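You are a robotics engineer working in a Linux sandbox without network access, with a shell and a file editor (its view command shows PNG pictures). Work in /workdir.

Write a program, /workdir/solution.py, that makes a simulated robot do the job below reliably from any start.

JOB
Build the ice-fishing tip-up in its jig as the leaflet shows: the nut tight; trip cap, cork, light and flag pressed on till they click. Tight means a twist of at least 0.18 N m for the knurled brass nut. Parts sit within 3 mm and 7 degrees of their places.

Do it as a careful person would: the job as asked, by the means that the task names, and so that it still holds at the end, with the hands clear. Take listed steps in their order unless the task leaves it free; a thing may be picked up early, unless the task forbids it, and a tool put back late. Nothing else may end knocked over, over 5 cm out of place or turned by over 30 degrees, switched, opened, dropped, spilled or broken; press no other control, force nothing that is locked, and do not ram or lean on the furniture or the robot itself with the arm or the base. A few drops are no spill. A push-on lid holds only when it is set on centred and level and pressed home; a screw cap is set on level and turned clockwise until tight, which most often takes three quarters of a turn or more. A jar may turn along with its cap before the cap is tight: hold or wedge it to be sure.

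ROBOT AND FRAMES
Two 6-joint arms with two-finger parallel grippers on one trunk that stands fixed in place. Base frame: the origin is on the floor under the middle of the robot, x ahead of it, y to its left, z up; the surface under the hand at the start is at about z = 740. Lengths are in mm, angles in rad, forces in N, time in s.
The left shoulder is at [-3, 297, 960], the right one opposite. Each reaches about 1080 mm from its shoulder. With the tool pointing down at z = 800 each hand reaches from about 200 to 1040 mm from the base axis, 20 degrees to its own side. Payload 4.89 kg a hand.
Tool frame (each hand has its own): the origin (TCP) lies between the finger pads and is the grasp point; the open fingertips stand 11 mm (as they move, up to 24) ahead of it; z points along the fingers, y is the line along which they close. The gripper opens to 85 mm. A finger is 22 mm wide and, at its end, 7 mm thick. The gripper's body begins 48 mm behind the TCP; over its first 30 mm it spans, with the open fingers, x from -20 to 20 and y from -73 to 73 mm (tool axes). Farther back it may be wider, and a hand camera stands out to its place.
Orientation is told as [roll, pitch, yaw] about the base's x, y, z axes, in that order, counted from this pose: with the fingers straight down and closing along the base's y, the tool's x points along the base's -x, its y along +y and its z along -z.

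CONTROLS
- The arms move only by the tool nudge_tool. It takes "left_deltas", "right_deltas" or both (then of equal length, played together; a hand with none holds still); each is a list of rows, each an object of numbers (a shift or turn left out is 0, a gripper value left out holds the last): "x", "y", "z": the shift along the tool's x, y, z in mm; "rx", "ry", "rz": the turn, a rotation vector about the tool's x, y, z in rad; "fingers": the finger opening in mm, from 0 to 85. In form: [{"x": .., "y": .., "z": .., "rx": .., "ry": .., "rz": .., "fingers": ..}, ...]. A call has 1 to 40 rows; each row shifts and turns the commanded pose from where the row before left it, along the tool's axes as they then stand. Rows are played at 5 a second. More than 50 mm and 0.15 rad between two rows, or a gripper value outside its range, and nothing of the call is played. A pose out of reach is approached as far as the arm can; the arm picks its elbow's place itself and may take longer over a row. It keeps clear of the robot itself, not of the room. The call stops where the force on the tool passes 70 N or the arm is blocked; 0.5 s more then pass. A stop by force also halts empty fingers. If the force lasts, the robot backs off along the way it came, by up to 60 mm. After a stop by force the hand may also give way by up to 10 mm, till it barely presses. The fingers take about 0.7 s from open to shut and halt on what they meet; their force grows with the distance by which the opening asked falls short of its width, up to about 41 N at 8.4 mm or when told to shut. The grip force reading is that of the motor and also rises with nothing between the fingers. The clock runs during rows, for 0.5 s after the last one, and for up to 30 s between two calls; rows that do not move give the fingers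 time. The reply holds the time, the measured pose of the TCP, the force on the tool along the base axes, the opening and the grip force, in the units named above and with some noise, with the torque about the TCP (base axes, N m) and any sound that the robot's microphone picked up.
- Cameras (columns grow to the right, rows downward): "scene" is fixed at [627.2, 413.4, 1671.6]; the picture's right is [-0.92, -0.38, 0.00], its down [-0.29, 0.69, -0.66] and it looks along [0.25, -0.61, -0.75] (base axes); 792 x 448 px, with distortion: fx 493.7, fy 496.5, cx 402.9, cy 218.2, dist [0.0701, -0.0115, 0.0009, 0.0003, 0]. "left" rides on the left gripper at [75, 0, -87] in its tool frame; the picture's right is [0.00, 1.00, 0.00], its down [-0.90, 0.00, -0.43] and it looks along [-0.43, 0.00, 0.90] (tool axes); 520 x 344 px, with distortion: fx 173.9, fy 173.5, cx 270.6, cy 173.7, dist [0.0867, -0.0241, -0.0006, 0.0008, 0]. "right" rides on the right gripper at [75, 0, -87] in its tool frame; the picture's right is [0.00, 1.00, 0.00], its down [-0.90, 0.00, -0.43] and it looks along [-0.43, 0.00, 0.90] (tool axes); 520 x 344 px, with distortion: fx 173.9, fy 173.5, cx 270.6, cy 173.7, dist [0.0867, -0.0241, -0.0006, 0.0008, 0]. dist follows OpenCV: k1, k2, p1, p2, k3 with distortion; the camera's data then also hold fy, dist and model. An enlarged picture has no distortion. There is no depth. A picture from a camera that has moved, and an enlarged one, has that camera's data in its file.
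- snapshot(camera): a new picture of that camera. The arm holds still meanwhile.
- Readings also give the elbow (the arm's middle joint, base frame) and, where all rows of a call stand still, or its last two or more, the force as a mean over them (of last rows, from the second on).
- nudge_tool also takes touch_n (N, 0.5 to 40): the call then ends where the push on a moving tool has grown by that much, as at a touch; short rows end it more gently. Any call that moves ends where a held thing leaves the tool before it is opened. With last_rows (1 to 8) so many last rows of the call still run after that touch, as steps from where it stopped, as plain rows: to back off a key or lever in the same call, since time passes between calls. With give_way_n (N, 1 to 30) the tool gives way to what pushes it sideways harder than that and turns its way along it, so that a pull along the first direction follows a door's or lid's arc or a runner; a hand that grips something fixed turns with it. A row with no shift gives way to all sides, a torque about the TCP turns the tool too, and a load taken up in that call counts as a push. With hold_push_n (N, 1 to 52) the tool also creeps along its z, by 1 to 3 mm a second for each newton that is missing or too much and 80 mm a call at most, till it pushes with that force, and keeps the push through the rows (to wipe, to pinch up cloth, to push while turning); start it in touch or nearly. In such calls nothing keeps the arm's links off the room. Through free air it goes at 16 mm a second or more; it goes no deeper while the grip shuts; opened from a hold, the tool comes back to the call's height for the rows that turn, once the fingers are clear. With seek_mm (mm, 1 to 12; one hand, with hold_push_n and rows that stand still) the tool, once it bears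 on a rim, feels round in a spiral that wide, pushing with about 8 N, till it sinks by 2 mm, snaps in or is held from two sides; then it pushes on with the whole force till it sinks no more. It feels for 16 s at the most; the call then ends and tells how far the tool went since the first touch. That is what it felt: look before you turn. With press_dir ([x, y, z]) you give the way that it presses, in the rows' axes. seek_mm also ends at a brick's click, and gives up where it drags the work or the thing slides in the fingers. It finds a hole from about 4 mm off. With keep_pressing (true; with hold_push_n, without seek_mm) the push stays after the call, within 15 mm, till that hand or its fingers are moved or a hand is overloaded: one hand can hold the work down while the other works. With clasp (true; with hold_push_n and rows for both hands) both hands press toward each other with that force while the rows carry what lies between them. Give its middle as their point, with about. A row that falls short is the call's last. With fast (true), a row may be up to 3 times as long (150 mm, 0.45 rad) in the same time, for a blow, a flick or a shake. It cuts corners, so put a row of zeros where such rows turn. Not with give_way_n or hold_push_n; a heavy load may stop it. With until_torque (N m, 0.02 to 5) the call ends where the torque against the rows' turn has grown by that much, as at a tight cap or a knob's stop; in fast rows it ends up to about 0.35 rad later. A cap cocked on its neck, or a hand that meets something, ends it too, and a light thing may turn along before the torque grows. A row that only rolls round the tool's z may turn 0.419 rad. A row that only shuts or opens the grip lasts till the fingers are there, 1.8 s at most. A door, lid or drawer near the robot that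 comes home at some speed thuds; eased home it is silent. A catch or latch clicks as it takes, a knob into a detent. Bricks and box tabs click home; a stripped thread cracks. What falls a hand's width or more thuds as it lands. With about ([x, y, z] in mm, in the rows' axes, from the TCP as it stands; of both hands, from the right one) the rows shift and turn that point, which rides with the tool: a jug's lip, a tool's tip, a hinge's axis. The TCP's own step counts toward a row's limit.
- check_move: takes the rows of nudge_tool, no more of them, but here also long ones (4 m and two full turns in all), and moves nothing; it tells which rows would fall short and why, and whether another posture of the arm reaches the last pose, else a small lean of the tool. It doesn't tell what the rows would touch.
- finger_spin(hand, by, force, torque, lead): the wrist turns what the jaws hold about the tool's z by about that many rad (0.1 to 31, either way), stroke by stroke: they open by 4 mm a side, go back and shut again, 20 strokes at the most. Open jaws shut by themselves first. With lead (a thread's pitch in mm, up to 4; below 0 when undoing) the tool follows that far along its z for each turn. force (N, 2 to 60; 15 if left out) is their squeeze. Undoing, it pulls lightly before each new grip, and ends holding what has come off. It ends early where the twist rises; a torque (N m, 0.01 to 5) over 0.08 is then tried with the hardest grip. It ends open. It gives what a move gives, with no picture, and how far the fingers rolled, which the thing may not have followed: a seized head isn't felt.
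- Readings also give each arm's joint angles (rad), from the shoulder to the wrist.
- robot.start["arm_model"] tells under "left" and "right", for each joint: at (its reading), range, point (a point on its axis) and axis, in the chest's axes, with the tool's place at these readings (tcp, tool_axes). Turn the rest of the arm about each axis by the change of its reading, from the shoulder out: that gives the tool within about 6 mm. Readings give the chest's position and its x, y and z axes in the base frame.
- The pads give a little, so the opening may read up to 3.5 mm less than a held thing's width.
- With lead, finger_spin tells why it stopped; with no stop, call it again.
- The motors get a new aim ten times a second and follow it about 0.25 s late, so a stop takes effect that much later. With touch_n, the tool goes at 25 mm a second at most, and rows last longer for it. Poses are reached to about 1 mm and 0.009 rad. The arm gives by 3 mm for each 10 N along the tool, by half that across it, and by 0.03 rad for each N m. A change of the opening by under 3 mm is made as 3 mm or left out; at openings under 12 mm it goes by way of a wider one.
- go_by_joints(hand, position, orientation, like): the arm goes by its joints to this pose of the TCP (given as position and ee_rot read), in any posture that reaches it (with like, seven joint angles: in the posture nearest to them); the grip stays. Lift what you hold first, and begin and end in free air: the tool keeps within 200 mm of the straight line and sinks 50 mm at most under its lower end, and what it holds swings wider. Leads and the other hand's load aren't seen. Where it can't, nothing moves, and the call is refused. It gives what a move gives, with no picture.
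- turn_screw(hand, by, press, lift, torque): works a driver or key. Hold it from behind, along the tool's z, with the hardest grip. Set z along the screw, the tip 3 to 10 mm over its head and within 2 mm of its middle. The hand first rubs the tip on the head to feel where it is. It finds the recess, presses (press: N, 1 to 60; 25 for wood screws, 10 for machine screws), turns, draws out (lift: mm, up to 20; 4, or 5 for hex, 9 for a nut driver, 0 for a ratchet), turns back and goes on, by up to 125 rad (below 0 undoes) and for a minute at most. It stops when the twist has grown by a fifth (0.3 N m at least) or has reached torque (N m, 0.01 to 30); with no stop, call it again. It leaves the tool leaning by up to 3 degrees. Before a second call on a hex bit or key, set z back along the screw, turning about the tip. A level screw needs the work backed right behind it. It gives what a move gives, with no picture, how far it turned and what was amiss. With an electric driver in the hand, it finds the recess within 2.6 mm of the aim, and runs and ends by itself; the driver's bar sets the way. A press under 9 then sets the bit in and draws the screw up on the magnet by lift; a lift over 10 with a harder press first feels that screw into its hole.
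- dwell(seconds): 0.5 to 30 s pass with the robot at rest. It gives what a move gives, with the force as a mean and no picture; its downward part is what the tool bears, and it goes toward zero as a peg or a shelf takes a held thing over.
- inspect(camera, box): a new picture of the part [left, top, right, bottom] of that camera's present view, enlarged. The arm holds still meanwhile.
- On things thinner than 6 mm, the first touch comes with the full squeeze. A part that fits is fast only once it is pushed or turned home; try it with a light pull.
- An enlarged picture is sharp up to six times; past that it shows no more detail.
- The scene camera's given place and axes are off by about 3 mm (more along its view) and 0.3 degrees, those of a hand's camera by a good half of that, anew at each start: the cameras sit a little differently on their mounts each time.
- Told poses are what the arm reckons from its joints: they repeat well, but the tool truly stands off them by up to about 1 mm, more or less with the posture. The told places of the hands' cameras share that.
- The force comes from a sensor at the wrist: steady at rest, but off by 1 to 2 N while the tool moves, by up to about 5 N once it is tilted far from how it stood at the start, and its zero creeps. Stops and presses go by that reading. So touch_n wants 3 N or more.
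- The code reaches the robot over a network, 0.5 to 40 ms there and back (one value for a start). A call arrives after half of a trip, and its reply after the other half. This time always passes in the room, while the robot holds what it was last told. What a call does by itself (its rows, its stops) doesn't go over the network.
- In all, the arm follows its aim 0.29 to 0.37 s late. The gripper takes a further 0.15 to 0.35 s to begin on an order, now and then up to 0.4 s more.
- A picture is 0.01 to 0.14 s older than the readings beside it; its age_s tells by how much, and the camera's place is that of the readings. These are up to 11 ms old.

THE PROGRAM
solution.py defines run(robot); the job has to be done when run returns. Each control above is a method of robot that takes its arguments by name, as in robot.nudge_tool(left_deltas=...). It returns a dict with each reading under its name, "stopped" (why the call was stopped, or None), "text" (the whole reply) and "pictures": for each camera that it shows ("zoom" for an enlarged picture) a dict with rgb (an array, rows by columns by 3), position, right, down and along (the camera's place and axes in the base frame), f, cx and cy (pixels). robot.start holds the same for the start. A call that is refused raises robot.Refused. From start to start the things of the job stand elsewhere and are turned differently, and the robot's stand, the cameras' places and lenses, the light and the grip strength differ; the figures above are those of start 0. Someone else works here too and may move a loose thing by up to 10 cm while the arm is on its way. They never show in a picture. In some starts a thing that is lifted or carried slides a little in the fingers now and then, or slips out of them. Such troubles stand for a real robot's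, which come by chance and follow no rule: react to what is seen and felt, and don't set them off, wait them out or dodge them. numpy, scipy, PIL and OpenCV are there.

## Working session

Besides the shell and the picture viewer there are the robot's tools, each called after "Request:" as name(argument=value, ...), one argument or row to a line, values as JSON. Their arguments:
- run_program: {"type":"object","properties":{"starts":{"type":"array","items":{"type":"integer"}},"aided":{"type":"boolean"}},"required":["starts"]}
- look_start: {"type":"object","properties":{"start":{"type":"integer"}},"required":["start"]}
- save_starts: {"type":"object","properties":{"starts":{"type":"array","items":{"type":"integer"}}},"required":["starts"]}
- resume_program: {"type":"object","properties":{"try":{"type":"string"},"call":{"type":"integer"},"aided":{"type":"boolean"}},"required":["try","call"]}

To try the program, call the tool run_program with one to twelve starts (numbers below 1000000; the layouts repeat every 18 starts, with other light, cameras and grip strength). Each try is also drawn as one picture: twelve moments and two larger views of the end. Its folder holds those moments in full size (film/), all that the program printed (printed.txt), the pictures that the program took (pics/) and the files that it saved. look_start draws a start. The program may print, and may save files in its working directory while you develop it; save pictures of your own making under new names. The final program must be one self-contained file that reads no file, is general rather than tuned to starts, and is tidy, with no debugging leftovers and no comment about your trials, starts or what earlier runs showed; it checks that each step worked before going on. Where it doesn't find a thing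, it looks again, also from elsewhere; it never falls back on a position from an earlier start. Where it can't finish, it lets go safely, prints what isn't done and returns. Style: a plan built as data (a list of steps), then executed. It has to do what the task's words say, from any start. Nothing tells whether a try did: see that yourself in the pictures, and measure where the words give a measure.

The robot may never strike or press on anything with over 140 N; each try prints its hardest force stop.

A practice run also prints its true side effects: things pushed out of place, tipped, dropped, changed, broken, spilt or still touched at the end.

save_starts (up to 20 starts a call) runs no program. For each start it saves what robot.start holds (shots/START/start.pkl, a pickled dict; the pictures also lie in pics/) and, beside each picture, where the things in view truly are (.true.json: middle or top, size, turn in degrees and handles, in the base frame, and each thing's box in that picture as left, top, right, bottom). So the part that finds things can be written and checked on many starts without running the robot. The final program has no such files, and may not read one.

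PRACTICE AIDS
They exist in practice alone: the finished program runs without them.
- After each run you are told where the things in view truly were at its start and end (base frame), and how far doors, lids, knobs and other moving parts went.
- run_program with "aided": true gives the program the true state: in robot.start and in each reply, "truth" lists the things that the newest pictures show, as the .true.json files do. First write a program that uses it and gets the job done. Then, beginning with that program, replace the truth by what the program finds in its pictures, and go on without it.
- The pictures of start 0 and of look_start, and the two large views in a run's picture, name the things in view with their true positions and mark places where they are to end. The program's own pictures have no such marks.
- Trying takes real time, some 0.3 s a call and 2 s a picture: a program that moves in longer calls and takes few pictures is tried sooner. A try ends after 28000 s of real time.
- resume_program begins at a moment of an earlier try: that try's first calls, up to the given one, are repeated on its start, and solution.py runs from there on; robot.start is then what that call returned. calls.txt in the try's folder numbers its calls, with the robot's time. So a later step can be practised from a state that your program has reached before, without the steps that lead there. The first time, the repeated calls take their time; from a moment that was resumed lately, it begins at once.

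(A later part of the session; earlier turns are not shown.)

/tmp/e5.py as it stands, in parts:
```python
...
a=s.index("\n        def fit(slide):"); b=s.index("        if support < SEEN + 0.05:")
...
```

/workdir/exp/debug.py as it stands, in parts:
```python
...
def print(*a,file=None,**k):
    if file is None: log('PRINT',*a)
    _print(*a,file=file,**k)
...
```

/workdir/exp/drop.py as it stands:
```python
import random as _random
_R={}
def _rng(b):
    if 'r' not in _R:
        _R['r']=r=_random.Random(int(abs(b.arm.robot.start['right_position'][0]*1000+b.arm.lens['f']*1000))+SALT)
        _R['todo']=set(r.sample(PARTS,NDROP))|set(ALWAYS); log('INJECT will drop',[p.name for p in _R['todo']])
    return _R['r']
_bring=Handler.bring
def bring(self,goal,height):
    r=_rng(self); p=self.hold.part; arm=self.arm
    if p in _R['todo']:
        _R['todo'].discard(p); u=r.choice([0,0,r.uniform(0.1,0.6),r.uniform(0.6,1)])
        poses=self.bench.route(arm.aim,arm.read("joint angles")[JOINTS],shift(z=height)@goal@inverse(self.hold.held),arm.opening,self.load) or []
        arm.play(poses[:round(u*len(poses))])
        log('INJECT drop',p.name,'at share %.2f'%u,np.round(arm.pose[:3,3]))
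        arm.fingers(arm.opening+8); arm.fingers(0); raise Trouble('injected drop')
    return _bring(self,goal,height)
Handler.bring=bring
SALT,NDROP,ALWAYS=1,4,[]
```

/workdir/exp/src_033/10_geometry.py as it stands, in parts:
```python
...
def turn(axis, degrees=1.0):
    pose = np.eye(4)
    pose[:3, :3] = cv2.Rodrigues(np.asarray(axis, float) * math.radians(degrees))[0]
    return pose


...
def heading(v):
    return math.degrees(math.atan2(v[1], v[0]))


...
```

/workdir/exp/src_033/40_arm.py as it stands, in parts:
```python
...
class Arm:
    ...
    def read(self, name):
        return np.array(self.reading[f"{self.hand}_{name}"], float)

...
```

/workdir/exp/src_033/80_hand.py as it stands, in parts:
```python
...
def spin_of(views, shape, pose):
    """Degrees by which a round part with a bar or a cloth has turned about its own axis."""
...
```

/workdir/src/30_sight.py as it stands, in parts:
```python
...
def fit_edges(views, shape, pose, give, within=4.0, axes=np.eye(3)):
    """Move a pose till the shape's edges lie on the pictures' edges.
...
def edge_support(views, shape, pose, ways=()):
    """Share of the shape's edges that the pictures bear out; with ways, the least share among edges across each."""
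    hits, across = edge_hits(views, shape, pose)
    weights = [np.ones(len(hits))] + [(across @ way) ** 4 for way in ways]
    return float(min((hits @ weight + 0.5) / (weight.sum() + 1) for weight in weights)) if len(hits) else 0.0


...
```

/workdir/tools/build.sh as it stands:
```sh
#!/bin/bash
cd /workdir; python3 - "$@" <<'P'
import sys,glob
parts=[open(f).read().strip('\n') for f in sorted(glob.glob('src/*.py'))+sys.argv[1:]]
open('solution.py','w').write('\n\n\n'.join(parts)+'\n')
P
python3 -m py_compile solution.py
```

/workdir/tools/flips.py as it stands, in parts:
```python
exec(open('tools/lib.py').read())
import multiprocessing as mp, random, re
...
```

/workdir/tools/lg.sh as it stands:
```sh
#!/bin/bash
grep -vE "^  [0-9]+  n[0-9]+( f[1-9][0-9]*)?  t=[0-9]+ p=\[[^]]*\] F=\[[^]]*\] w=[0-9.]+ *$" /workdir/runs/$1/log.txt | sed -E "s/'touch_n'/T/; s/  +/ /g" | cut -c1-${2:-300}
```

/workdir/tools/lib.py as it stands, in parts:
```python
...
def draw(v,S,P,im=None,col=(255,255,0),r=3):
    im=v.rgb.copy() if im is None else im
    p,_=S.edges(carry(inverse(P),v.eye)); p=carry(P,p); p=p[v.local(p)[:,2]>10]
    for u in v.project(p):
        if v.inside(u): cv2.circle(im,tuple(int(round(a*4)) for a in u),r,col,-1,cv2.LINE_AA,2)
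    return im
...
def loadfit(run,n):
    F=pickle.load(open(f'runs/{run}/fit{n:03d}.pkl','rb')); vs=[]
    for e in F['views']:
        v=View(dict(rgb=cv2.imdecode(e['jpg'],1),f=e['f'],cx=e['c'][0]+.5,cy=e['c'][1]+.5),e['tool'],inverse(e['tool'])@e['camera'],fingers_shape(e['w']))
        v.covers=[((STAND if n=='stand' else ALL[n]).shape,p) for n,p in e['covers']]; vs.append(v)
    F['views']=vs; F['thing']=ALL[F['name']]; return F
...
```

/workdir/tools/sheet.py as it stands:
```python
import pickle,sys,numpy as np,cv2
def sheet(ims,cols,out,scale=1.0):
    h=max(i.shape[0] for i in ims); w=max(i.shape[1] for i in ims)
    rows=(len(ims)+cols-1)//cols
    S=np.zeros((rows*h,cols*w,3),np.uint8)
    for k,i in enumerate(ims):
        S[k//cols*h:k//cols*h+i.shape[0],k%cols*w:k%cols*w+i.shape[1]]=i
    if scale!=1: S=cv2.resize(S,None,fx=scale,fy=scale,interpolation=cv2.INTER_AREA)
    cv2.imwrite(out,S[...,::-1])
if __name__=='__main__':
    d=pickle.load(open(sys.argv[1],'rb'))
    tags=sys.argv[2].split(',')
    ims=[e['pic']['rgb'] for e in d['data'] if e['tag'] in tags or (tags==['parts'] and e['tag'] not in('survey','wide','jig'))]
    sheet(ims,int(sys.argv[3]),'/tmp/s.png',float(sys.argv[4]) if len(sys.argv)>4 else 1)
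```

```bash
cd /workdir; sed -i 's/^SALT,NDROP,ALWAYS=.*/SALT,NDROP,ALWAYS=2,2,[SHAFT,PALE_STICK]/' exp/drop.py; bash tools/build.sh exp/debug.py exp/drop.py; rm -rf exp/src_036; cp -r src exp/src_036
```

```text
(no output)
```

Request:
run_program(
  starts=[0,3,4,6,9,12,15,17,7,14],
  aided=true,
)

```text
start 0: the program ran to its end; ended at 1524 s after 598 calls; force stops 0; side effects: none; picture: runs/036_start0/film.png
truly, at the start (base frame, mm): spool shaft middle [910.0, -460.0, 824.0], turned -90.0 degrees; line spool middle [983.0, -267.0, 758.0], turned -64.0 degrees; red drag washer middle [870.0, 10.0, 756.0], turned -90.0 degrees; black guide tube middle [778.0, -403.0, 758.0], turned -75.0 degrees; pale cross stick middle [664.0, -103.0, 750.0], turned 100.0 degrees; orange flag stick middle [798.0, -26.0, 750.0], turned 76.0 degrees; steel top washer middle [870.0, 65.0, 756.0], turned -90.0 degrees; knurled brass nut middle [976.0, -386.0, 747.0], turned -80.0 degrees; black trip cap middle [956.0, -677.0, 749.0], turned 109.0 degrees; red signal flag middle [886.0, -724.0, 746.0], turned -23.0 degrees; green strike light middle [672.0, -324.0, 749.0], turned -155.0 degrees; hook cork middle [755.0, -338.0, 749.0], turned 11.0 degrees
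truly, at the end (base frame, mm): spool shaft middle [890.0, -235.0, 825.0], turned -2.0 degrees; line spool middle [890.0, -235.0, 793.0], turned -132.0 degrees; red drag washer middle [889.0, -235.0, 813.0], turned -97.0 degrees; black guide tube middle [889.0, -235.0, 833.0], turned -47.0 degrees; pale cross stick middle [890.0, -235.0, 861.0], turned -90.0 degrees; orange flag stick middle [890.0, -235.0, 861.0], turned -180.0 degrees; steel top washer middle [890.0, -235.0, 873.0], turned -82.0 degrees; knurled brass nut middle [890.0, -235.0, 882.0], turned -141.0 degrees; black trip cap middle [890.0, -235.0, 904.0], turned -178.0 degrees; red signal flag middle [765.0, -235.0, 921.0], turned 178.0 degrees; green strike light middle [995.0, -235.0, 881.0], turned -175.0 degrees; hook cork middle [952.0, -235.0, 875.0], turned -96.0 degrees
Setback: injected drop.
Setback: the spool shaft doesn't go in.
Setback: injected drop.
Setback: injected drop.
Setback: injected drop.
The tip-up is built.

start 3: the program ran to its end; ended at 1253 s after 540 calls; force stops 0; side effects: none; picture: runs/036_start3/film.png
truly, at the start (base frame, mm): spool shaft middle [910.0, -460.0, 824.0], turned -90.0 degrees; line spool middle [706.0, -604.0, 758.0], turned 113.0 degrees; red drag washer middle [870.0, 10.0, 756.0], turned -90.0 degrees; black guide tube middle [728.0, -181.0, 758.0], turned -142.0 degrees; pale cross stick middle [683.0, 133.0, 750.0], turned 66.0 degrees; orange flag stick middle [783.0, 23.0, 750.0], turned -93.0 degrees; steel top washer middle [869.0, 56.0, 756.0], turned -90.0 degrees; knurled brass nut middle [845.0, -442.0, 747.0], turned -146.0 degrees; black trip cap middle [795.0, -246.0, 749.0], turned -175.0 degrees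; red signal flag middle [980.0, -663.0, 746.0], turned -21.0 degrees; green strike light middle [866.0, -626.0, 749.0], turned 66.0 degrees; hook cork middle [643.0, -307.0, 749.0], turned 168.0 degrees
truly, at the end (base frame, mm): spool shaft middle [890.0, -235.0, 825.0], turned -93.0 degrees; line spool middle [890.0, -234.0, 793.0], turned -97.0 degrees; red drag washer middle [890.0, -235.0, 813.0], turned -91.0 degrees; black guide tube middle [890.0, -235.0, 833.0], turned -143.0 degrees; pale cross stick middle [890.0, -235.0, 861.0], turned -90.0 degrees; orange flag stick middle [890.0, -235.0, 861.0], turned 180.0 degrees; steel top washer middle [890.0, -235.0, 873.0], turned 180.0 degrees; knurled brass nut middle [890.0, -235.0, 882.0], turned 144.0 degrees; black trip cap middle [890.0, -235.0, 904.0], turned 180.0 degrees; red signal flag middle [765.0, -235.0, 921.0], turned -179.0 degrees; green strike light middle [995.0, -236.0, 882.0], turned 154.0 degrees; hook cork middle [952.0, -235.0, 875.0], turned 156.0 degrees
Setback: injected drop.
Setback: injected drop.
Setback: injected drop.
Setback: injected drop.
The tip-up is built.

start 4: the program ran to its end; ended at 2131 s after 860 calls; force stops 0; side effects: none; picture: runs/036_start4/film.png
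truly, at the start (base frame, mm): spool shaft middle [910.0, -510.0, 824.0], turned -90.0 degrees; line spool middle [779.0, -445.0, 758.0], turned -78.0 degrees; red drag washer middle [870.0, -40.0, 756.0], turned -90.0 degrees; black guide tube middle [808.0, -542.0, 758.0], turned -161.0 degrees; pale cross stick middle [662.0, -73.0, 750.0], turned -100.0 degrees; orange flag stick middle [814.0, -3.0, 750.0], turned -92.0 degrees; steel top washer middle [870.0, 15.0, 756.0], turned -90.0 degrees; knurled brass nut middle [984.0, -400.0, 747.0], turned -24.0 degrees; black trip cap middle [652.0, -591.0, 749.0], turned 53.0 degrees; red signal flag middle [735.0, -612.0, 746.0], turned 67.0 degrees; green strike light middle [790.0, -343.0, 749.0], turned 93.0 degrees; hook cork middle [725.0, -297.0, 749.0], turned 32.0 degrees
truly, at the end (base frame, mm): spool shaft middle [890.0, -285.0, 825.0], turned -93.0 degrees; line spool middle [890.0, -285.0, 793.0], turned 70.0 degrees; red drag washer middle [889.0, -285.0, 813.0], turned 173.0 degrees; black guide tube middle [889.0, -285.0, 833.0], turned -82.0 degrees; pale cross stick middle [889.0, -285.0, 861.0], turned 90.0 degrees; orange flag stick middle [889.0, -285.0, 861.0], turned -180.0 degrees; steel top washer middle [889.0, -285.0, 873.0], turned -166.0 degrees; knurled brass nut middle [890.0, -285.0, 882.0], turned -126.0 degrees; black trip cap middle [890.0, -285.0, 904.0], turned -174.0 degrees; red signal flag middle [764.0, -285.0, 921.0], turned -179.0 degrees; green strike light middle [994.0, -285.0, 882.0], turned 97.0 degrees; hook cork middle [951.0, -285.0, 875.0], turned -64.0 degrees
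Setback: injected drop.
Setback: there is no way to take the spool shaft.
Setback: the part has slipped out on the way.
Setback: injected drop.
The black trip cap is fast, but seems to stand askew.
Setback: injected drop.
The tip-up is built.

start 6: the program ran to its end; ended at 2294 s after 887 calls; force stops 0; side effects: none; picture: runs/036_start6/film.png
truly, at the start (base frame, mm): spool shaft middle [910.0, -460.0, 824.0], turned -90.0 degrees; line spool middle [977.0, -455.0, 758.0], turned 70.0 degrees; red drag washer middle [870.0, 10.0, 756.0], turned -90.0 degrees; black guide tube middle [644.0, -475.0, 758.0], turned -150.0 degrees; pale cross stick middle [868.0, -81.0, 750.0], turned -174.0 degrees; orange flag stick middle [765.0, 88.0, 750.0], turned 108.0 degrees; steel top washer middle [870.0, 65.0, 756.0], turned -90.0 degrees; knurled brass nut middle [984.0, -641.0, 747.0], turned 33.0 degrees; black trip cap middle [783.0, -296.0, 749.0], turned -167.0 degrees; red signal flag middle [953.0, -671.0, 746.0], turned -160.0 degrees; green strike light middle [799.0, -678.0, 749.0], turned -50.0 degrees; hook cork middle [872.0, -299.0, 754.0], turned -178.0 degrees
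truly, at the end (base frame, mm): spool shaft middle [890.0, -235.0, 825.0], turned -92.0 degrees; line spool middle [890.0, -235.0, 793.0], turned 96.0 degrees; red drag washer middle [890.0, -235.0, 813.0], turned -84.0 degrees; black guide tube middle [889.0, -235.0, 833.0], turned -137.0 degrees; pale cross stick middle [889.0, -235.0, 861.0], turned 90.0 degrees; orange flag stick middle [889.0, -235.0, 861.0], turned -180.0 degrees; steel top washer middle [889.0, -235.0, 873.0], turned -180.0 degrees; knurled brass nut middle [889.0, -235.0, 882.0], turned -18.0 degrees; black trip cap middle [889.0, -235.0, 904.0], turned 179.0 degrees; red signal flag middle [764.0, -236.0, 920.0], turned -179.0 degrees; green strike light middle [994.0, -235.0, 882.0], turned -152.0 degrees; hook cork middle [951.0, -235.0, 875.0], turned 26.0 degrees
Setback: the spool shaft has slipped out.
Setback: injected drop.
Setback: there is no way to take the spool shaft.
Setback: injected drop.
Setback: injected drop.
Setback: injected drop.
The tip-up is built.

start 9: the program ran to its end; ended at 1486 s after 563 calls; force stops 0; side effects: none; picture: runs/036_start9/film.png
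truly, at the start (base frame, mm): spool shaft middle [910.0, -460.0, 824.0], turned -90.0 degrees; line spool middle [792.0, -639.0, 758.0], turned -168.0 degrees; red drag washer middle [870.0, 10.0, 756.0], turned -90.0 degrees; black guide tube middle [787.0, -458.0, 758.0], turned 163.0 degrees; pale cross stick middle [759.0, 148.0, 750.0], turned 64.0 degrees; orange flag stick middle [757.0, -140.0, 750.0], turned -101.0 degrees; steel top washer middle [870.0, 65.0, 756.0], turned -90.0 degrees; knurled brass nut middle [701.0, -408.0, 747.0], turned -134.0 degrees; black trip cap middle [851.0, -476.0, 749.0], turned -76.0 degrees; red signal flag middle [889.0, -700.0, 746.0], turned -6.0 degrees; green strike light middle [797.0, -356.0, 749.0], turned 162.0 degrees; hook cork middle [986.0, -640.0, 749.0], turned -176.0 degrees
truly, at the end (base frame, mm): spool shaft middle [890.0, -235.0, 825.0], turned -92.0 degrees; line spool middle [890.0, -235.0, 793.0], turned 10.0 degrees; red drag washer middle [890.0, -235.0, 813.0], turned -81.0 degrees; black guide tube middle [889.0, -235.0, 833.0], turned 162.0 degrees; pale cross stick middle [890.0, -235.0, 861.0], turned 90.0 degrees; orange flag stick middle [890.0, -235.0, 861.0], turned -180.0 degrees; steel top washer middle [889.0, -235.0, 873.0], turned 118.0 degrees; knurled brass nut middle [889.0, -235.0, 882.0], turned -168.0 degrees; black trip cap middle [889.0, -235.0, 904.0], turned 5.0 degrees; red signal flag middle [765.0, -235.0, 920.0], turned 179.0 degrees; green strike light middle [994.0, -235.0, 882.0], turned -173.0 degrees; hook cork middle [952.0, -235.0, 875.0], turned 23.0 degrees
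Setback: the spool shaft has slipped out.
Setback: injected drop.
Setback: injected drop.
Setback: injected drop.
Setback: injected drop.
The tip-up is built.

start 12: the program ran to its end; ended at 2414 s after 1228 calls; force stops 0; side effects: tipup light on the floor; tipup shaft was dropped, not set down; tipup upper was dropped, not set down; tipup lower was dropped, not set down; picture: runs/036_start12/film.png
truly, at the start (base frame, mm): spool shaft middle [910.0, -460.0, 824.0], turned -90.0 degrees; line spool middle [858.0, -679.0, 758.0], turned -139.0 degrees; red drag washer middle [870.0, 10.0, 756.0], turned -90.0 degrees; black guide tube middle [694.0, -262.0, 758.0], turned 168.0 degrees; pale cross stick middle [654.0, 31.0, 750.0], turned -101.0 degrees; orange flag stick middle [759.0, -158.0, 750.0], turned -95.0 degrees; steel top washer middle [870.0, 65.0, 756.0], turned -90.0 degrees; knurled brass nut middle [710.0, -460.0, 747.0], turned 125.0 degrees; black trip cap middle [968.0, -371.0, 749.0], turned -58.0 degrees; red signal flag middle [959.0, -592.0, 746.0], turned 167.0 degrees; green strike light middle [879.0, -322.0, 754.0], turned -5.0 degrees; hook cork middle [874.0, -596.0, 749.0], turned -165.0 degrees
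truly, at the end (base frame, mm): spool shaft middle [890.0, -235.0, 825.0], turned -93.0 degrees; line spool middle [890.0, -235.0, 793.0], turned 37.0 degrees; red drag washer middle [890.0, -235.0, 813.0], turned -147.0 degrees; black guide tube middle [890.0, -235.0, 833.0], turned 168.0 degrees; pale cross stick middle [890.0, -235.0, 861.0], turned -90.0 degrees; orange flag stick middle [890.0, -235.0, 861.0], turned 180.0 degrees; steel top washer middle [890.0, -235.0, 873.0], turned 179.0 degrees; knurled brass nut middle [890.0, -235.0, 882.0], turned 144.0 degrees; black trip cap middle [891.0, -235.0, 904.0], turned -1.0 degrees; red signal flag middle [959.0, -592.0, 747.0], turned 167.0 degrees; green strike light middle [506.0, -412.0, 9.0], turned -179.0 degrees; hook cork middle [952.0, -236.0, 875.0], turned 176.0 degrees
Setback: injected drop.
Setback: the spool shaft has slipped out.
Setback: the spool shaft has moved.
Setback: the line spool has moved.
Setback: injected drop.
Setback: injected drop.
Setback: injected drop.
Setback: the knurled brass nut has slipped out.
Setback: the green strike light isn't found.
Setback: the green strike light isn't found.
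Setback: the green strike light isn't found.
Setback: the green strike light isn't found.
Setback: the green strike light isn't found.
Setback: the green strike light isn't found.
Setback: the green strike light isn't found.
Setback: the green strike light isn't found.
Setback: the green strike light isn't found.
Setback: the green strike light isn't found.
Giving up: the green strike light can't be put in place.
Not done: green strike light, red signal flag.

start 15: the program ran to its end; ended at 2755 s after 1025 calls; force stops 0; side effects: none; picture: runs/036_start15/film.png
truly, at the start (base frame, mm): spool shaft middle [910.0, -460.0, 824.0], turned -90.0 degrees; line spool middle [976.0, -315.0, 758.0], turned 3.0 degrees; red drag washer middle [870.0, 10.0, 756.0], turned -90.0 degrees; black guide tube middle [826.0, -471.0, 758.0], turned 157.0 degrees; pale cross stick middle [734.0, -221.0, 750.0], turned -84.0 degrees; orange flag stick middle [798.0, 50.0, 750.0], turned 89.0 degrees; steel top washer middle [870.0, 65.0, 756.0], turned -90.0 degrees; knurled brass nut middle [1001.0, -597.0, 747.0], turned 61.0 degrees; black trip cap middle [656.0, -151.0, 749.0], turned 21.0 degrees; red signal flag middle [978.0, -624.0, 746.0], turned -9.0 degrees; green strike light middle [951.0, -509.0, 749.0], turned 39.0 degrees; hook cork middle [839.0, -531.0, 749.0], turned -165.0 degrees
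truly, at the end (base frame, mm): spool shaft middle [882.0, -276.0, 830.0], turned 155.0 degrees; line spool middle [884.0, -255.0, 807.0], turned 93.0 degrees; red drag washer middle [882.0, -268.0, 821.0], turned -16.0 degrees; black guide tube middle [881.0, -281.0, 836.0], turned -127.0 degrees; pale cross stick middle [880.0, -300.0, 857.0], turned 153.0 degrees; orange flag stick middle [880.0, -300.0, 857.0], turned -131.0 degrees; steel top washer middle [879.0, -308.0, 866.0], turned -131.0 degrees; knurled brass nut middle [878.0, -314.0, 872.0], turned 122.0 degrees; black trip cap middle [894.0, -175.0, 753.0], turned -132.0 degrees; red signal flag middle [978.0, -624.0, 747.0], turned -9.0 degrees; green strike light middle [951.0, -509.0, 749.0], turned 39.0 degrees; hook cork middle [839.0, -531.0, 749.0], turned -165.0 degrees
Setback: injected drop.
Setback: the spool shaft doesn't go in.
Setback: injected drop.
Setback: the pale cross stick has slipped out.
Setback: the pale cross stick has moved.
Setback: injected drop.
Setback: injected drop.
Setback: there is no way to take the black trip cap.
Setback: there is no way to take the black trip cap.
Setback: the black trip cap wasn't grasped.
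Setback: the part has slipped out on the way.
Setback: there is no way to take the black trip cap.
Setback: there is no way to take the black trip cap.
Setback: there is no way to take the black trip cap.
Setback: there is no way to take the black trip cap.
Giving up: the black trip cap can't be put in place.
Not done: black trip cap, hook cork, green strike light, red signal flag.

start 17: the program ran to its end; ended at 1378 s after 545 calls; force stops 0; side effects: none; picture: runs/036_start17/film.png
truly, at the start (base frame, mm): spool shaft middle [910.0, -510.0, 824.0], turned -90.0 degrees; line spool middle [960.0, -757.0, 758.0], turned 70.0 degrees; red drag washer middle [870.0, -40.0, 756.0], turned -90.0 degrees; black guide tube middle [808.0, -693.0, 758.0], turned -148.0 degrees; pale cross stick middle [751.0, -155.0, 750.0], turned 107.0 degrees; orange flag stick middle [649.0, -145.0, 750.0], turned 97.0 degrees; steel top washer middle [870.0, 11.0, 756.0], turned -93.0 degrees; knurled brass nut middle [972.0, -573.0, 747.0], turned 73.0 degrees; black trip cap middle [827.0, -506.0, 749.0], turned -102.0 degrees; red signal flag middle [723.0, -618.0, 746.0], turned 33.0 degrees; green strike light middle [799.0, -593.0, 749.0], turned -19.0 degrees; hook cork middle [800.0, -306.0, 749.0], turned 40.0 degrees
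truly, at the end (base frame, mm): spool shaft middle [890.0, -285.0, 825.0], turned -92.0 degrees; line spool middle [890.0, -285.0, 793.0], turned 38.0 degrees; red drag washer middle [890.0, -285.0, 813.0], turned -97.0 degrees; black guide tube middle [889.0, -285.0, 833.0], turned -121.0 degrees; pale cross stick middle [890.0, -285.0, 861.0], turned -90.0 degrees; orange flag stick middle [890.0, -285.0, 861.0], turned -180.0 degrees; steel top washer middle [890.0, -285.0, 873.0], turned -180.0 degrees; knurled brass nut middle [890.0, -285.0, 882.0], turned 27.0 degrees; black trip cap middle [890.0, -285.0, 904.0], turned -1.0 degrees; red signal flag middle [765.0, -286.0, 921.0], turned -178.0 degrees; green strike light middle [995.0, -285.0, 882.0], turned -178.0 degrees; hook cork middle [952.0, -285.0, 875.0], turned 130.0 degrees
Setback: injected drop.
Setback: injected drop.
Setback: injected drop.
The tip-up is built.

start 7: the program ran to its end; ended at 1388 s after 554 calls; force stops 0; side effects: none; picture: runs/036_start7/film.png
truly, at the start (base frame, mm): spool shaft middle [969.0, -318.0, 824.0], turned -45.0 degrees; line spool middle [879.0, -131.0, 758.0], turned -12.0 degrees; red drag washer middle [608.0, -14.0, 756.0], turned -45.0 degrees; black guide tube middle [611.0, -325.0, 758.0], turned -37.0 degrees; pale cross stick middle [440.0, -21.0, 750.0], turned -51.0 degrees; orange flag stick middle [679.0, -160.0, 750.0], turned -81.0 degrees; steel top washer middle [579.0, 14.0, 756.0], turned -43.0 degrees; knurled brass nut middle [1009.0, -456.0, 747.0], turned 48.0 degrees; red signal flag middle [896.0, -503.0, 746.0], turned 112.0 degrees; green strike light middle [1078.0, -483.0, 749.0], turned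 -107.0 degrees; hook cork middle [856.0, -357.0, 749.0], turned -166.0 degrees; tip-up leaflet middle [756.0, 157.0, 873.0], turned -47.0 degrees
truly, at the end (base frame, mm): line spool middle [796.0, -174.0, 793.0], turned 40.0 degrees; red drag washer middle [796.0, -174.0, 813.0], turned 11.0 degrees; black guide tube middle [796.0, -174.0, 833.0], turned -25.0 degrees; pale cross stick middle [795.0, -174.0, 861.0], turned -45.0 degrees; orange flag stick middle [796.0, -174.0, 861.0], turned -135.0 degrees; steel top washer middle [795.0, -174.0, 873.0], turned 19.0 degrees; knurled brass nut middle [795.0, -174.0, 882.0], turned -14.0 degrees; black trip cap middle [795.0, -174.0, 904.0], turned 45.0 degrees; red signal flag middle [707.0, -262.0, 921.0], turned -135.0 degrees; green strike light middle [869.0, -100.0, 882.0], turned 127.0 degrees; hook cork middle [839.0, -130.0, 875.0], turned -113.0 degrees
Setback: injected drop.
Setback: the line spool has moved.
Setback: injected drop.
Setback: injected drop.
The tip-up is built.

start 14: the program ran to its end; ended at 1712 s after 638 calls; force stops 0; side effects: none; picture: runs/036_start14/film.png
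truly, at the start (base frame, mm): spool shaft middle [910.0, -560.0, 824.0], turned -90.0 degrees; line spool middle [811.0, -600.0, 758.0], turned -5.0 degrees; red drag washer middle [870.0, -90.0, 756.0], turned -90.0 degrees; black guide tube middle [650.0, -544.0, 758.0], turned -85.0 degrees; pale cross stick middle [719.0, -113.0, 750.0], turned -120.0 degrees; orange flag stick middle [1030.0, -189.0, 750.0], turned 88.0 degrees; steel top washer middle [870.0, -35.0, 756.0], turned -90.0 degrees; knurled brass nut middle [967.0, -666.0, 747.0], turned -168.0 degrees; black trip cap middle [674.0, -614.0, 749.0], turned -162.0 degrees; red signal flag middle [827.0, -438.0, 748.0], turned 9.0 degrees; green strike light middle [950.0, -557.0, 749.0], turned 57.0 degrees; hook cork middle [843.0, -493.0, 749.0], turned -107.0 degrees
truly, at the end (base frame, mm): spool shaft middle [890.0, -335.0, 825.0], turned -92.0 degrees; line spool middle [891.0, -335.0, 793.0], turned -65.0 degrees; red drag washer middle [890.0, -335.0, 813.0], turned -106.0 degrees; black guide tube middle [890.0, -335.0, 833.0], turned -57.0 degrees; pale cross stick middle [890.0, -335.0, 861.0], turned -90.0 degrees; orange flag stick middle [890.0, -335.0, 861.0], turned 180.0 degrees; steel top washer middle [890.0, -335.0, 873.0], turned 168.0 degrees; knurled brass nut middle [890.0, -335.0, 882.0], turned 160.0 degrees; black trip cap middle [890.0, -335.0, 904.0], turned -179.0 degrees; red signal flag middle [766.0, -335.0, 921.0], turned -180.0 degrees; green strike light middle [995.0, -335.0, 881.0], turned 171.0 degrees; hook cork middle [952.0, -335.0, 875.0], turned -171.0 degrees
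Setback: injected drop.
Setback: injected drop.
Setback: the black trip cap wasn't grasped.
Setback: injected drop.
Setback: injected drop.
The tip-up is built.
```

```bash
cd /workdir; bash tools/lg.sh 036_start12 170 | grep -nE "light|INJECT|thud|PRINT" | head -30; echo; bash tools/lg.sh 036_start15 170 | awk '/STEP 8/{p=1} p' | grep -vE "^FIT.*confirm|^> search|^> locate" | head -48
```

```text
8:spot green strike light False [198s]
16:spot green strike light True q 0.77 at [ 854. -320. 754.] up [-1. 0. -0.] [-0.2 0. -0.3] [296s]
17:> locate green strike light [321s]
18:FIT 1 confirm light moved [ 0.5 -0.3 -0.2] [-0. -0. 0.3] edge 0.87/0.77 at [ 855. -320.2 753.9] err [ 0.4 -0.3 -0.5] n1 score 0.81 up [-1. 0. -0.]
19:> take green strike light cost 4.4 w6 tilt 45/45 slide 0.0 goal [ 793.8 -328.8 749.3] [343s]
20:FIT 2 hover light moved [ 0.1 -0.1 -0.4] [-0. -0. 0.3] edge 0.93/0.66 at [ 855.1 -320.4 753.5] err [ 0.5 -0.4 -0.9] 
24:INJECT will drop ['pale cross stick', 'orange flag stick', 'spool shaft', 'line spool']
39:INJECT drop spool shaft at share 0.52 [ 855. -324. 1059.]
40: 99 n1 f16 t=224 p=[855.1, -324.4, 1059.4] F=[0.2, -0.3, -0.1] w=16.1 heard: thud
42:PRINT Setback: injected drop.
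57:PRINT Setback: the spool shaft has slipped out.
64:PRINT Setback: the spool shaft has moved.
111:PRINT Setback: the line spool has moved.
122:INJECT drop line spool at share 0.00 [ 781. -624. 824.]
124:PRINT Setback: injected drop.
188:INJECT drop pale cross stick at share 0.55 [ 818. -103. 929.]
190:PRINT Setback: injected drop.
219:INJECT drop orange flag stick at share 0.80 [ 897. -239. 1012.]
221:PRINT Setback: injected drop.
223: 482 n5 {T: 10.0} t=1076 p=[896.3, -239.3, 1071.5] F=[0.0, -0.9, -0.1] w=32.0 heard: thud, thud
290:PRINT Setback: the knurled brass nut has slipped out.
368:STEP 10 green strike light call 717
370:> locate green strike light [2041s]
371:FIT 98 confirm light moved [-0. 0. -0.] [-0. 0. 0.] edge 0.00/0.00 at [ 793.8 -328.8 749.3] err [281.5 59.5 739.9] n1 score 0.00 up [-1. 0. -0.]
376:PRINT Setback: the green strike light isn't found.
378:> locate green strike light [2091s]
381:PRINT Setback: the green strike light isn't found.
383:> locate green strike light [2134s]
386:PRINT Setback: the green strike light isn't found.
388:> locate green strike light [2180s]

STEP 8 black trip cap call 616
> take black trip cap cost 1.0 w16 tilt 8/7 slide 0.0 goal [ 889.9 -234.6 894.5] [1828s]
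FIT 84 hover cap moved [-0. 0.2 0. ] [-0.2 -0.1 0.1] edge 0.94/0.67 at [ 655.7 -150.7 739.5] err [-0.3 0.3 -0.6] 
 624 n11 {T: 7.0} t=1535 p=[653.9, -150.8, 765.9] F=[-0.5, -0.1, 0.6] w=31.9 
 627 n1 f0 t=1538 p=[654.9, -150.7, 766.5] F=[-1.1, 0.5, 0.6] w=16.1 
FIT 85 learn cap moved [-0. 0. 0.] [0. 0. 0.] edge 0.83/0.71 at [ 655.7 -150.6 739.5] err [-0.3 0.5 -0.6] misread [-1.1 -0.1 1.3] None
> enter [1834s]
INJECT drop black trip cap at share 0.99 [ 889. -235. 942.]
 632 n1 f0 t=1547 p=[889.4, -235.0, 942.2] F=[-0.9, 0.1, 0.5] w=0.0 
PRINT Setback: injected drop.
 633 dwell n0 {'seconds': 1.5} t=1549 p=[889.4, -235.0, 942.2] F=[-0.7, 0.1, 0.4] w=0.0 
 635 n5 {T: 10.0} t=1553 p=[889.3, -235.1, 1001.9] F=[-0.9, 0.4, 0.1] w=25.9 
> make_way [2048s]
> drag [2048s]
PRINT Setback: there is no way to take the black trip cap.
> make_way [2102s]
> drag [2102s]
PRINT Setback: there is no way to take the black trip cap.
 730 n40 t=1896 p=[845.8, -147.4, 908.5] F=[-2.0, 0.1, 1.6] w=85.2 heard: snap
> take black trip cap cost 6.7 w68 tilt 23/22 slide 0.0 goal [ 789.8 -339.8 748. ] [2303s]
FIT 97 hover cap moved [0.1 0.1 0.8] [0. 0. 0.] edge 0.51/0.46 at [ 886.4 -235.9 875. ] err [ -3.6 7.9 -30. ] 
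 760 n12 {T: 7.0} t=1991 p=[886.4, -219.3, 889.2] F=[-1.8, -0.1, 1.4] w=85.2 
 764 n1 f0 t=1995 p=[888.1, -216.6, 893.4] F=[5.3, 3.8, 8.3] w=27.6 
PRINT Setback: the black trip cap wasn't grasped.
> look_again [2322s]
> take black trip cap cost 2.9 w68 tilt 8/7 slide 0.0 goal [ 781.2 -337.5 740. ] [2618s]
FIT 106 hover cap moved [-0.7 0.5 0.7] [-0. -0.2 0.6] edge 0.56/0.38 at [ 888.4 -228.3 872. ] err [ -0.6 6.7 -24.2] 
 887 n11 {T: 7.0} t=2328 p=[888.9, -228.3, 893.8] F=[-1.7, -0.3, 2.0] w=84.5 
 891 n1 f0 t=2333 p=[888.8, -228.3, 893.7] F=[-0.9, 0.3, 4.2] w=67.2 
> set_down [2633s]
 893 n20 t=2339 p=[767.6, -336.2, 887.1] F=[-1.4, 1.8, 6.5] w=47.3 stopped in row 18: the held thing left the tool; the commanded pose is now the measured one
PRINT Setback: the part has slipped out on the way.
 894 dwell n0 {'seconds': 1.5} t=2341 p=[767.6, -337.7, 889.6] F=[-4.9, 0.4, 12.2] w=27.6 heard: pop
> set_down [2648s]
 896 n6 {T: 5.0} t=2346 p=[887.8, -228.3, 924.5] F=[-1.3, -0.5, -0.3] w=27.6 stopped in row 3: TOUCH
 lower [10] from [-0.7 0.2 31.5] lean [-0.5 0.2 0.1] height 31.4
 898 n5 {T: 10.0} t=2350 p=[887.3, -227.2, 984.3] F=[-1.8, 0.0, 1.7] w=37.7 
> make_way [2769s]
> drag [2769s]
 942 n1 f0 t=2468 p=[839.9, -355.2, 956.9] F=[0.5, 1.3, 0.9] w=0.0 
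 944 n16 {T: 5.0} t=2475 p=[895.2, -296.6, 933.5] F=[-1.0, 0.5, 1.8] w=0.0 
 945 n20 {'hold_push_n': 5.0, 'press_dir': [0.26, -0.0, 0.97]} t=2480 p=[974.9, -297.5, 919.8] F=[-0.5, 1.0, 1.8] w=0.0 
 946 n6 {T: 10.0} t=2483 p=[974.4, -297.2, 979.9] F=[-0.9, 0.6, 1.8] w=0.0 
> take black trip cap cost 1.2 w16 tilt 30/9 slide 0.0 goal [ 889.9 -234.6 894.5] [2839s]
FIT 112 hover cap moved [-0. -0. 0.] [-0. -0.1 -0.1] edge 0.80/0.50 at [ 890.2 -320.4 884.3] err [-0.8 1. -0.8] 
 969 n11 {T: 7.0} t=2550 p=[890.4, -331.1, 907.0] F=[-0.1, 0.6, 1.1] w=31.9 
 970 n1 f0 t=2552 p=[890.4, -331.1, 907.0] F=[-0.1, 0.6, 1.3] w=16.1 
FIT 113 learn cap moved [-0.1 -0.2 -0. ] [-0. 0. 0.1] edge 0.82/0.74 at [ 890. -320.5 884.3] err [-1. 1. -0.8] misread [-1. -0. 1.1] None
```

View /workdir/runs/036_start12/film.png

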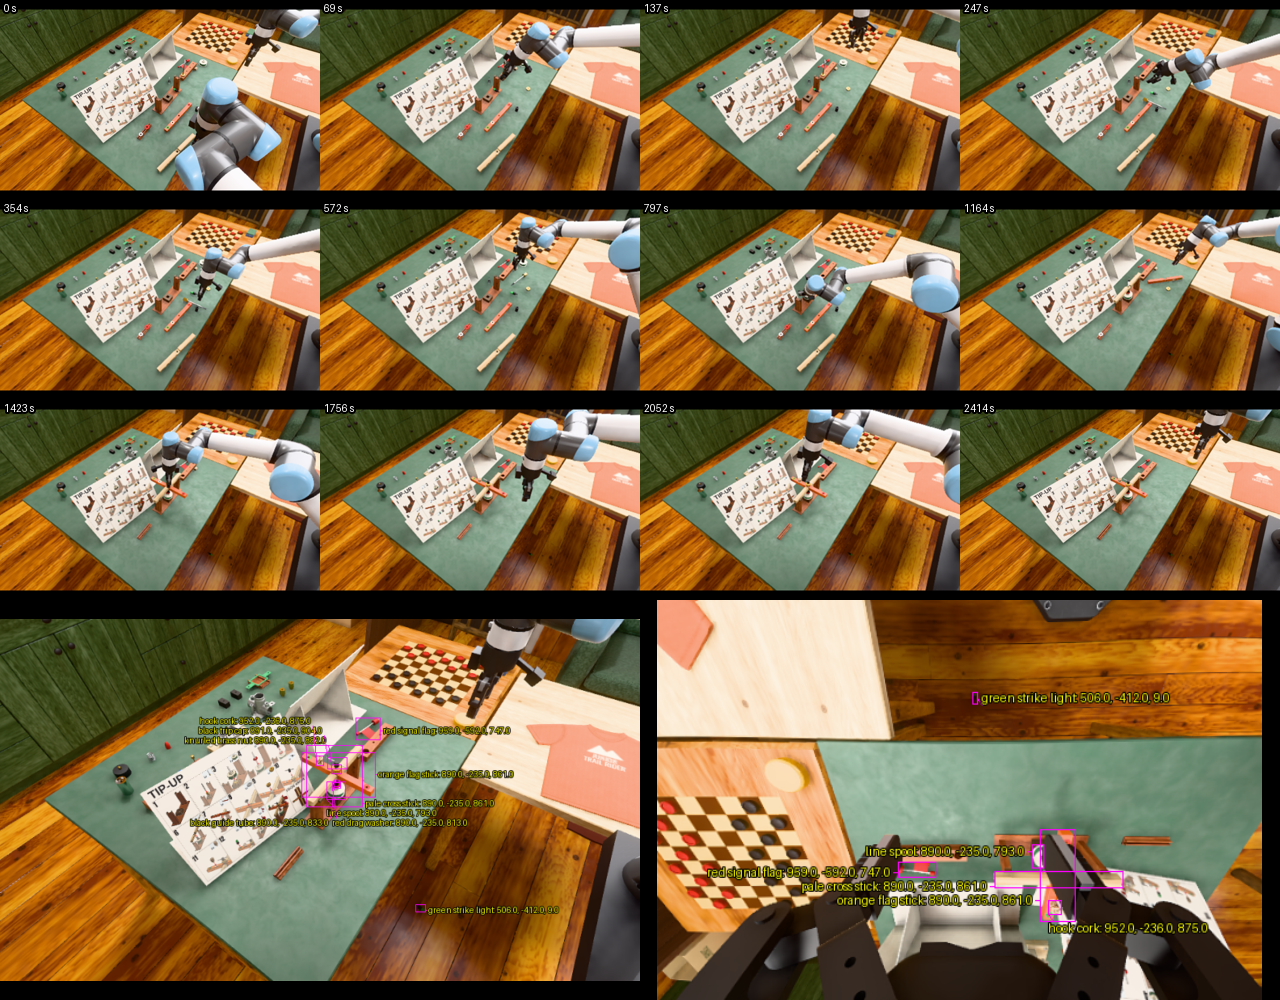

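```bash
cd /workdir; for s in 4 9; do bash tools/lg.sh 036_start$s 190 | awk '/STEP 8/{p=1} /STEP 9/{p=0} p' | grep -E "take|FIT|snap|lower|spin|PRINT|slide|press" | tail -12; echo; done; bash tools/lg.sh 036_start12 170 | sed -n 21,47p
```

```text
FIT 70 confirm cap moved [-0. 1.1 0. ] [-0.1 0.1 -0.8] edge 0.89/0.85 at [ 652.4 -591.1 739.5] err [ 0.4 -0.1 -0.6] n1 score 0.89 up [-0. -0. 1.]
> take black trip cap cost 5.7 w16 tilt 30/30 slide 0.0 goal [ 890.3 -284.7 894.2] [2111s]
FIT 71 hover cap moved [ 0.1 -0.1 0. ] [-0. 0.1 0.4] edge 0.84/0.50 at [ 652.5 -591.2 739.5] err [ 0.5 -0.2 -0.6] 
FIT 72 learn cap moved [0.1 0.1 0.1] [ 0. 0.1 -0. ] edge 0.71/0.60 at [ 652.6 -591.3 739.4] err [-0.4 0.8 -0.7] misread [-0.1 0. 0.2] None
FIT 73 slide cap moved [-0. -0. 0.] [ 0.9 -0. 1.6] edge 0.49/0.30 at [ 890.2 -284.9 915.4] err [ 0.2 0.1 -0.7] shift 1.9
 lower [1.5] from [-0.4 0.1 14.2] lean [-0.2 -0.1 -0.2] height 2.1
 649 n22 {T: 14.0} t=1703 p=[883.7, -286.6, 923.2] F=[2.5, -0.7, 2.8] w=15.5 heard: snap stopped in row 11: TOUCH
 lower [-19.9 14. ] from [-0. -0. 2.1] lean [-0.2 -0.3 -0.2] height 0.7
FIT 74 seat cap moved [-0.5 0.3 -0. ] [-0.5 -0.2 6. ] edge 0.93/0.78 at [ 889.8 -284.5 894.1] err [-0.2 0.6 -1. ] yaw 5.9/-174.0 askew True fastened True
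PRINT The black trip cap is fast, but seems to stand askew.

FIT 57 learn cap moved [ 0.2 -0. 0.1] [ 0. -0.1 -0.1] edge 0.77/0.76 at [ 850.4 -476.5 739.4] err [-0.7 -0.5 -0.8] misread [-0.3 0.1 0.6] None
FIT 58 slide cap moved [ 0.4 -0.1 1.5] [-0.1 -1.6 -0.7] edge 0.73/0.66 at [ 891. -234.3 914.1] err [-0.3 -0.4 -1.1] shift 1.3
 lower [1.5] from [ 0.1 -0.5 14.3] lean [-0.2 -0.1 -0. ] height 6.1
FIT 59 slide cap moved [ 0. 0. -0.] [-0. 0. -0.2] edge 0.77/0.71 at [ 889.5 -235.9 917.1] err [-1.5 -0.9 -0. ] shift 0.2
 lower [1.5] from [ 0.3 -0.2 14.1] lean [-0.2 -0.1 0.1] height 8.5
FIT 60 slide cap moved [ 0. 0. -0.] [-0. 0. -0.2] edge 0.78/0.69 at [ 891.3 -235. 915.6] err [-0.8 -1. 0.5] shift 0.3
 lower [1.5] from [ 0.1 0. 14.1] lean [-0.2 -0.1 -0.2] height 4.6
 396 n2 {'hold_push_n': 8, 'press_dir': [0.1, -0.0, 1.0], 'seek_mm': 4} t=1130 p=[890.2, -235.4, 923.6] F=[-1.1, 1.5, 9.3] w=15.7 the right tool went since the first touch: [-1.0, -0.3, -0.7
 lower [0.4] from [-1.2 -0.5 1.4] lean [ 0. -0.4 -0.6] height 1.3
 398 n22 {T: 14.0} t=1134 p=[890.1, -235.7, 922.6] F=[-1.7, 0.3, 4.6] w=15.7 heard: snap stopped in row 11: TOUCH
 lower [-20.7 14. ] from [-1.2 -0.7 1.3] lean [ 0. -0.4 -0.6] height 0.4
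FIT 61 seat cap moved [ 0. 0.1 -1.7] [-0.1 -0.1 3.4] edge 0.89/0.88 at [ 890.5 -235.2 893.7] err [-0.5 -0.2 -1.4] yaw 3.6/5.0 askew False fastened True

 75 n12 {T: 7.0} t=178 p=[844.5, -319.0, 770.2] F=[0.6, 0.2, 1.6] w=22.3 
 79 n1 f0 t=182 p=[843.5, -319.7, 771.1] F=[0.4, 0.2, 1.6] w=6.0 
> set_down [355s]
INJECT will drop ['pale cross stick', 'orange flag stick', 'spool shaft', 'line spool']
 82 n6 {T: 5.0} t=192 p=[796.6, -317.8, 776.9] F=[0.8, 0.5, 0.4] w=6.0 
 lower [10] from [-0.2 -0.4 32.2] lean [-0.2 0.1 0. ] height 10.1
 83 n17 {T: 3.5} t=195 p=[796.9, -317.8, 766.0] F=[1.2, 0.9, 1.0] w=6.0 stopped in row 14: TOUCH
 lower [-6. 3.5] from [-0.2 -0.3 10.1] lean [-0.2 0.1 0. ] height -0.8
 85 n5 {T: 10.0} t=200 p=[796.7, -317.6, 826.0] F=[1.2, 0.9, 0.5] w=16.1 
STEP 0 spool shaft call 85
> locate spool shaft [364s]
FIT 3 confirm shaft moved [-0.6 -0.8 -0.5] [-0.1 0.2 -0.1] edge 0.75/0.55 at [ 910. -459.6 745. ] err [-0.2 0. 0.2] n1 score 0.74 up [0. 0. 1.]
> take spool shaft cost 0.1 w8 tilt 0/0 slide 0.0 goal [ 889.9 -235. 744.6] [372s]
FIT 4 hover shaft moved [ 0.1 -0. 0. ] [-0.1 -0. -0. ] edge 0.86/0.70 at [ 910.1 -459.7 745. ] err [-0.1 0. 0.2] 
 94 n11 {T: 7.0} t=217 p=[909.5, -460.4, 893.2] F=[-0.1, 0.2, -0.3] w=23.9 
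 95 n1 f0 t=218 p=[909.6, -460.4, 893.4] F=[0.1, 0.0, 0.2] w=8.1 
FIT 5 learn shaft moved [-0.2 -0.2 -0.1] [-0.1 -0.2 0. ] edge 0.81/0.70 at [ 910.4 -460.1 745.1] err [-0.1 -0.4 0.3] misread [-1.5 0. 2.3] None
> enter [380s]
INJECT drop spool shaft at share 0.52 [ 855. -324. 1059.]
 99 n1 f16 t=224 p=[855.1, -324.4, 1059.4] F=[0.2, -0.3, -0.1] w=16.1 heard: thud
 100 n1 f0 t=225 p=[855.1, -324.5, 1059.4] F=[0.0, -0.3, -0.1] w=0.0 
PRINT Setback: injected drop.
 101 dwell n0 {'seconds': 1.5} t=227 p=[855.1, -324.4, 1059.4] F=[0.1, 0.1, -0.2] w=0.0 
 103 n5 {T: 10.0} t=232 p=[854.9, -324.7, 1119.1] F=[0.2, -0.1, -0.9] w=17.9 
> locate spool shaft [385s]
FIT 6 confirm shaft moved [ 0.1 -3.1 0.8] [ 0. -0.1 0.4] edge 0.22/0.18 at [ 855.5 -327.8 740.8] err [130.2 -31.8 70.1] n1 score 0.00 up [ 0. -0. 1.]
> search [423s]
```

```bash
cd /workdir; cat > /tmp/c.py <<'E'
exec(open('tools/lib.py').read())
ims=[]
for run,n in (('036_start4',72),('036_start4',73),('036_start9',57),('036_start9',60)):
  F=loadfit(run,n); t=F['thing']; P=F['out']; v=F['views'][0]
  print(run,n,np.round(heading(P[:3,0]),1),round(spin_of([v],t.shape,P),1),[round(edge_support([v],t.shape,fit_edges([v],t.shape,P@turn(Z,a),np.array([.5,.5,.5,.5,.5,.01]),2,P[:3,:3])),2) for a in range(-8,9,2)])
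  ims.append(cv2.resize(draw(v,t.shape,P,r=2),(600,397)))
cv2.imwrite('/tmp/a.png',np.vstack([np.hstack(ims[:2]),np.hstack(ims[2:])])[:,:,::-1])
E
python /tmp/c.py
```

```text
036_start4 72 52.7 0.0 [0.5, 0.52, 0.55, 0.6, 0.71, 0.62, 0.43, 0.42, 0.44]
036_start4 73 178.1 5.7 [0.55, 0.58, 0.61, 0.58, 0.58, 0.54, 0.64, 0.66, 0.72]
036_start9 57 103.0 0.2 [0.61, 0.59, 0.57, 0.5, 0.77, 0.84, 0.61, 0.47, 0.48]
036_start9 60 -179.5 -0.3 [0.6, 0.63, 0.65, 0.72, 0.78, 0.78, 0.74, 0.7, 0.66]
```

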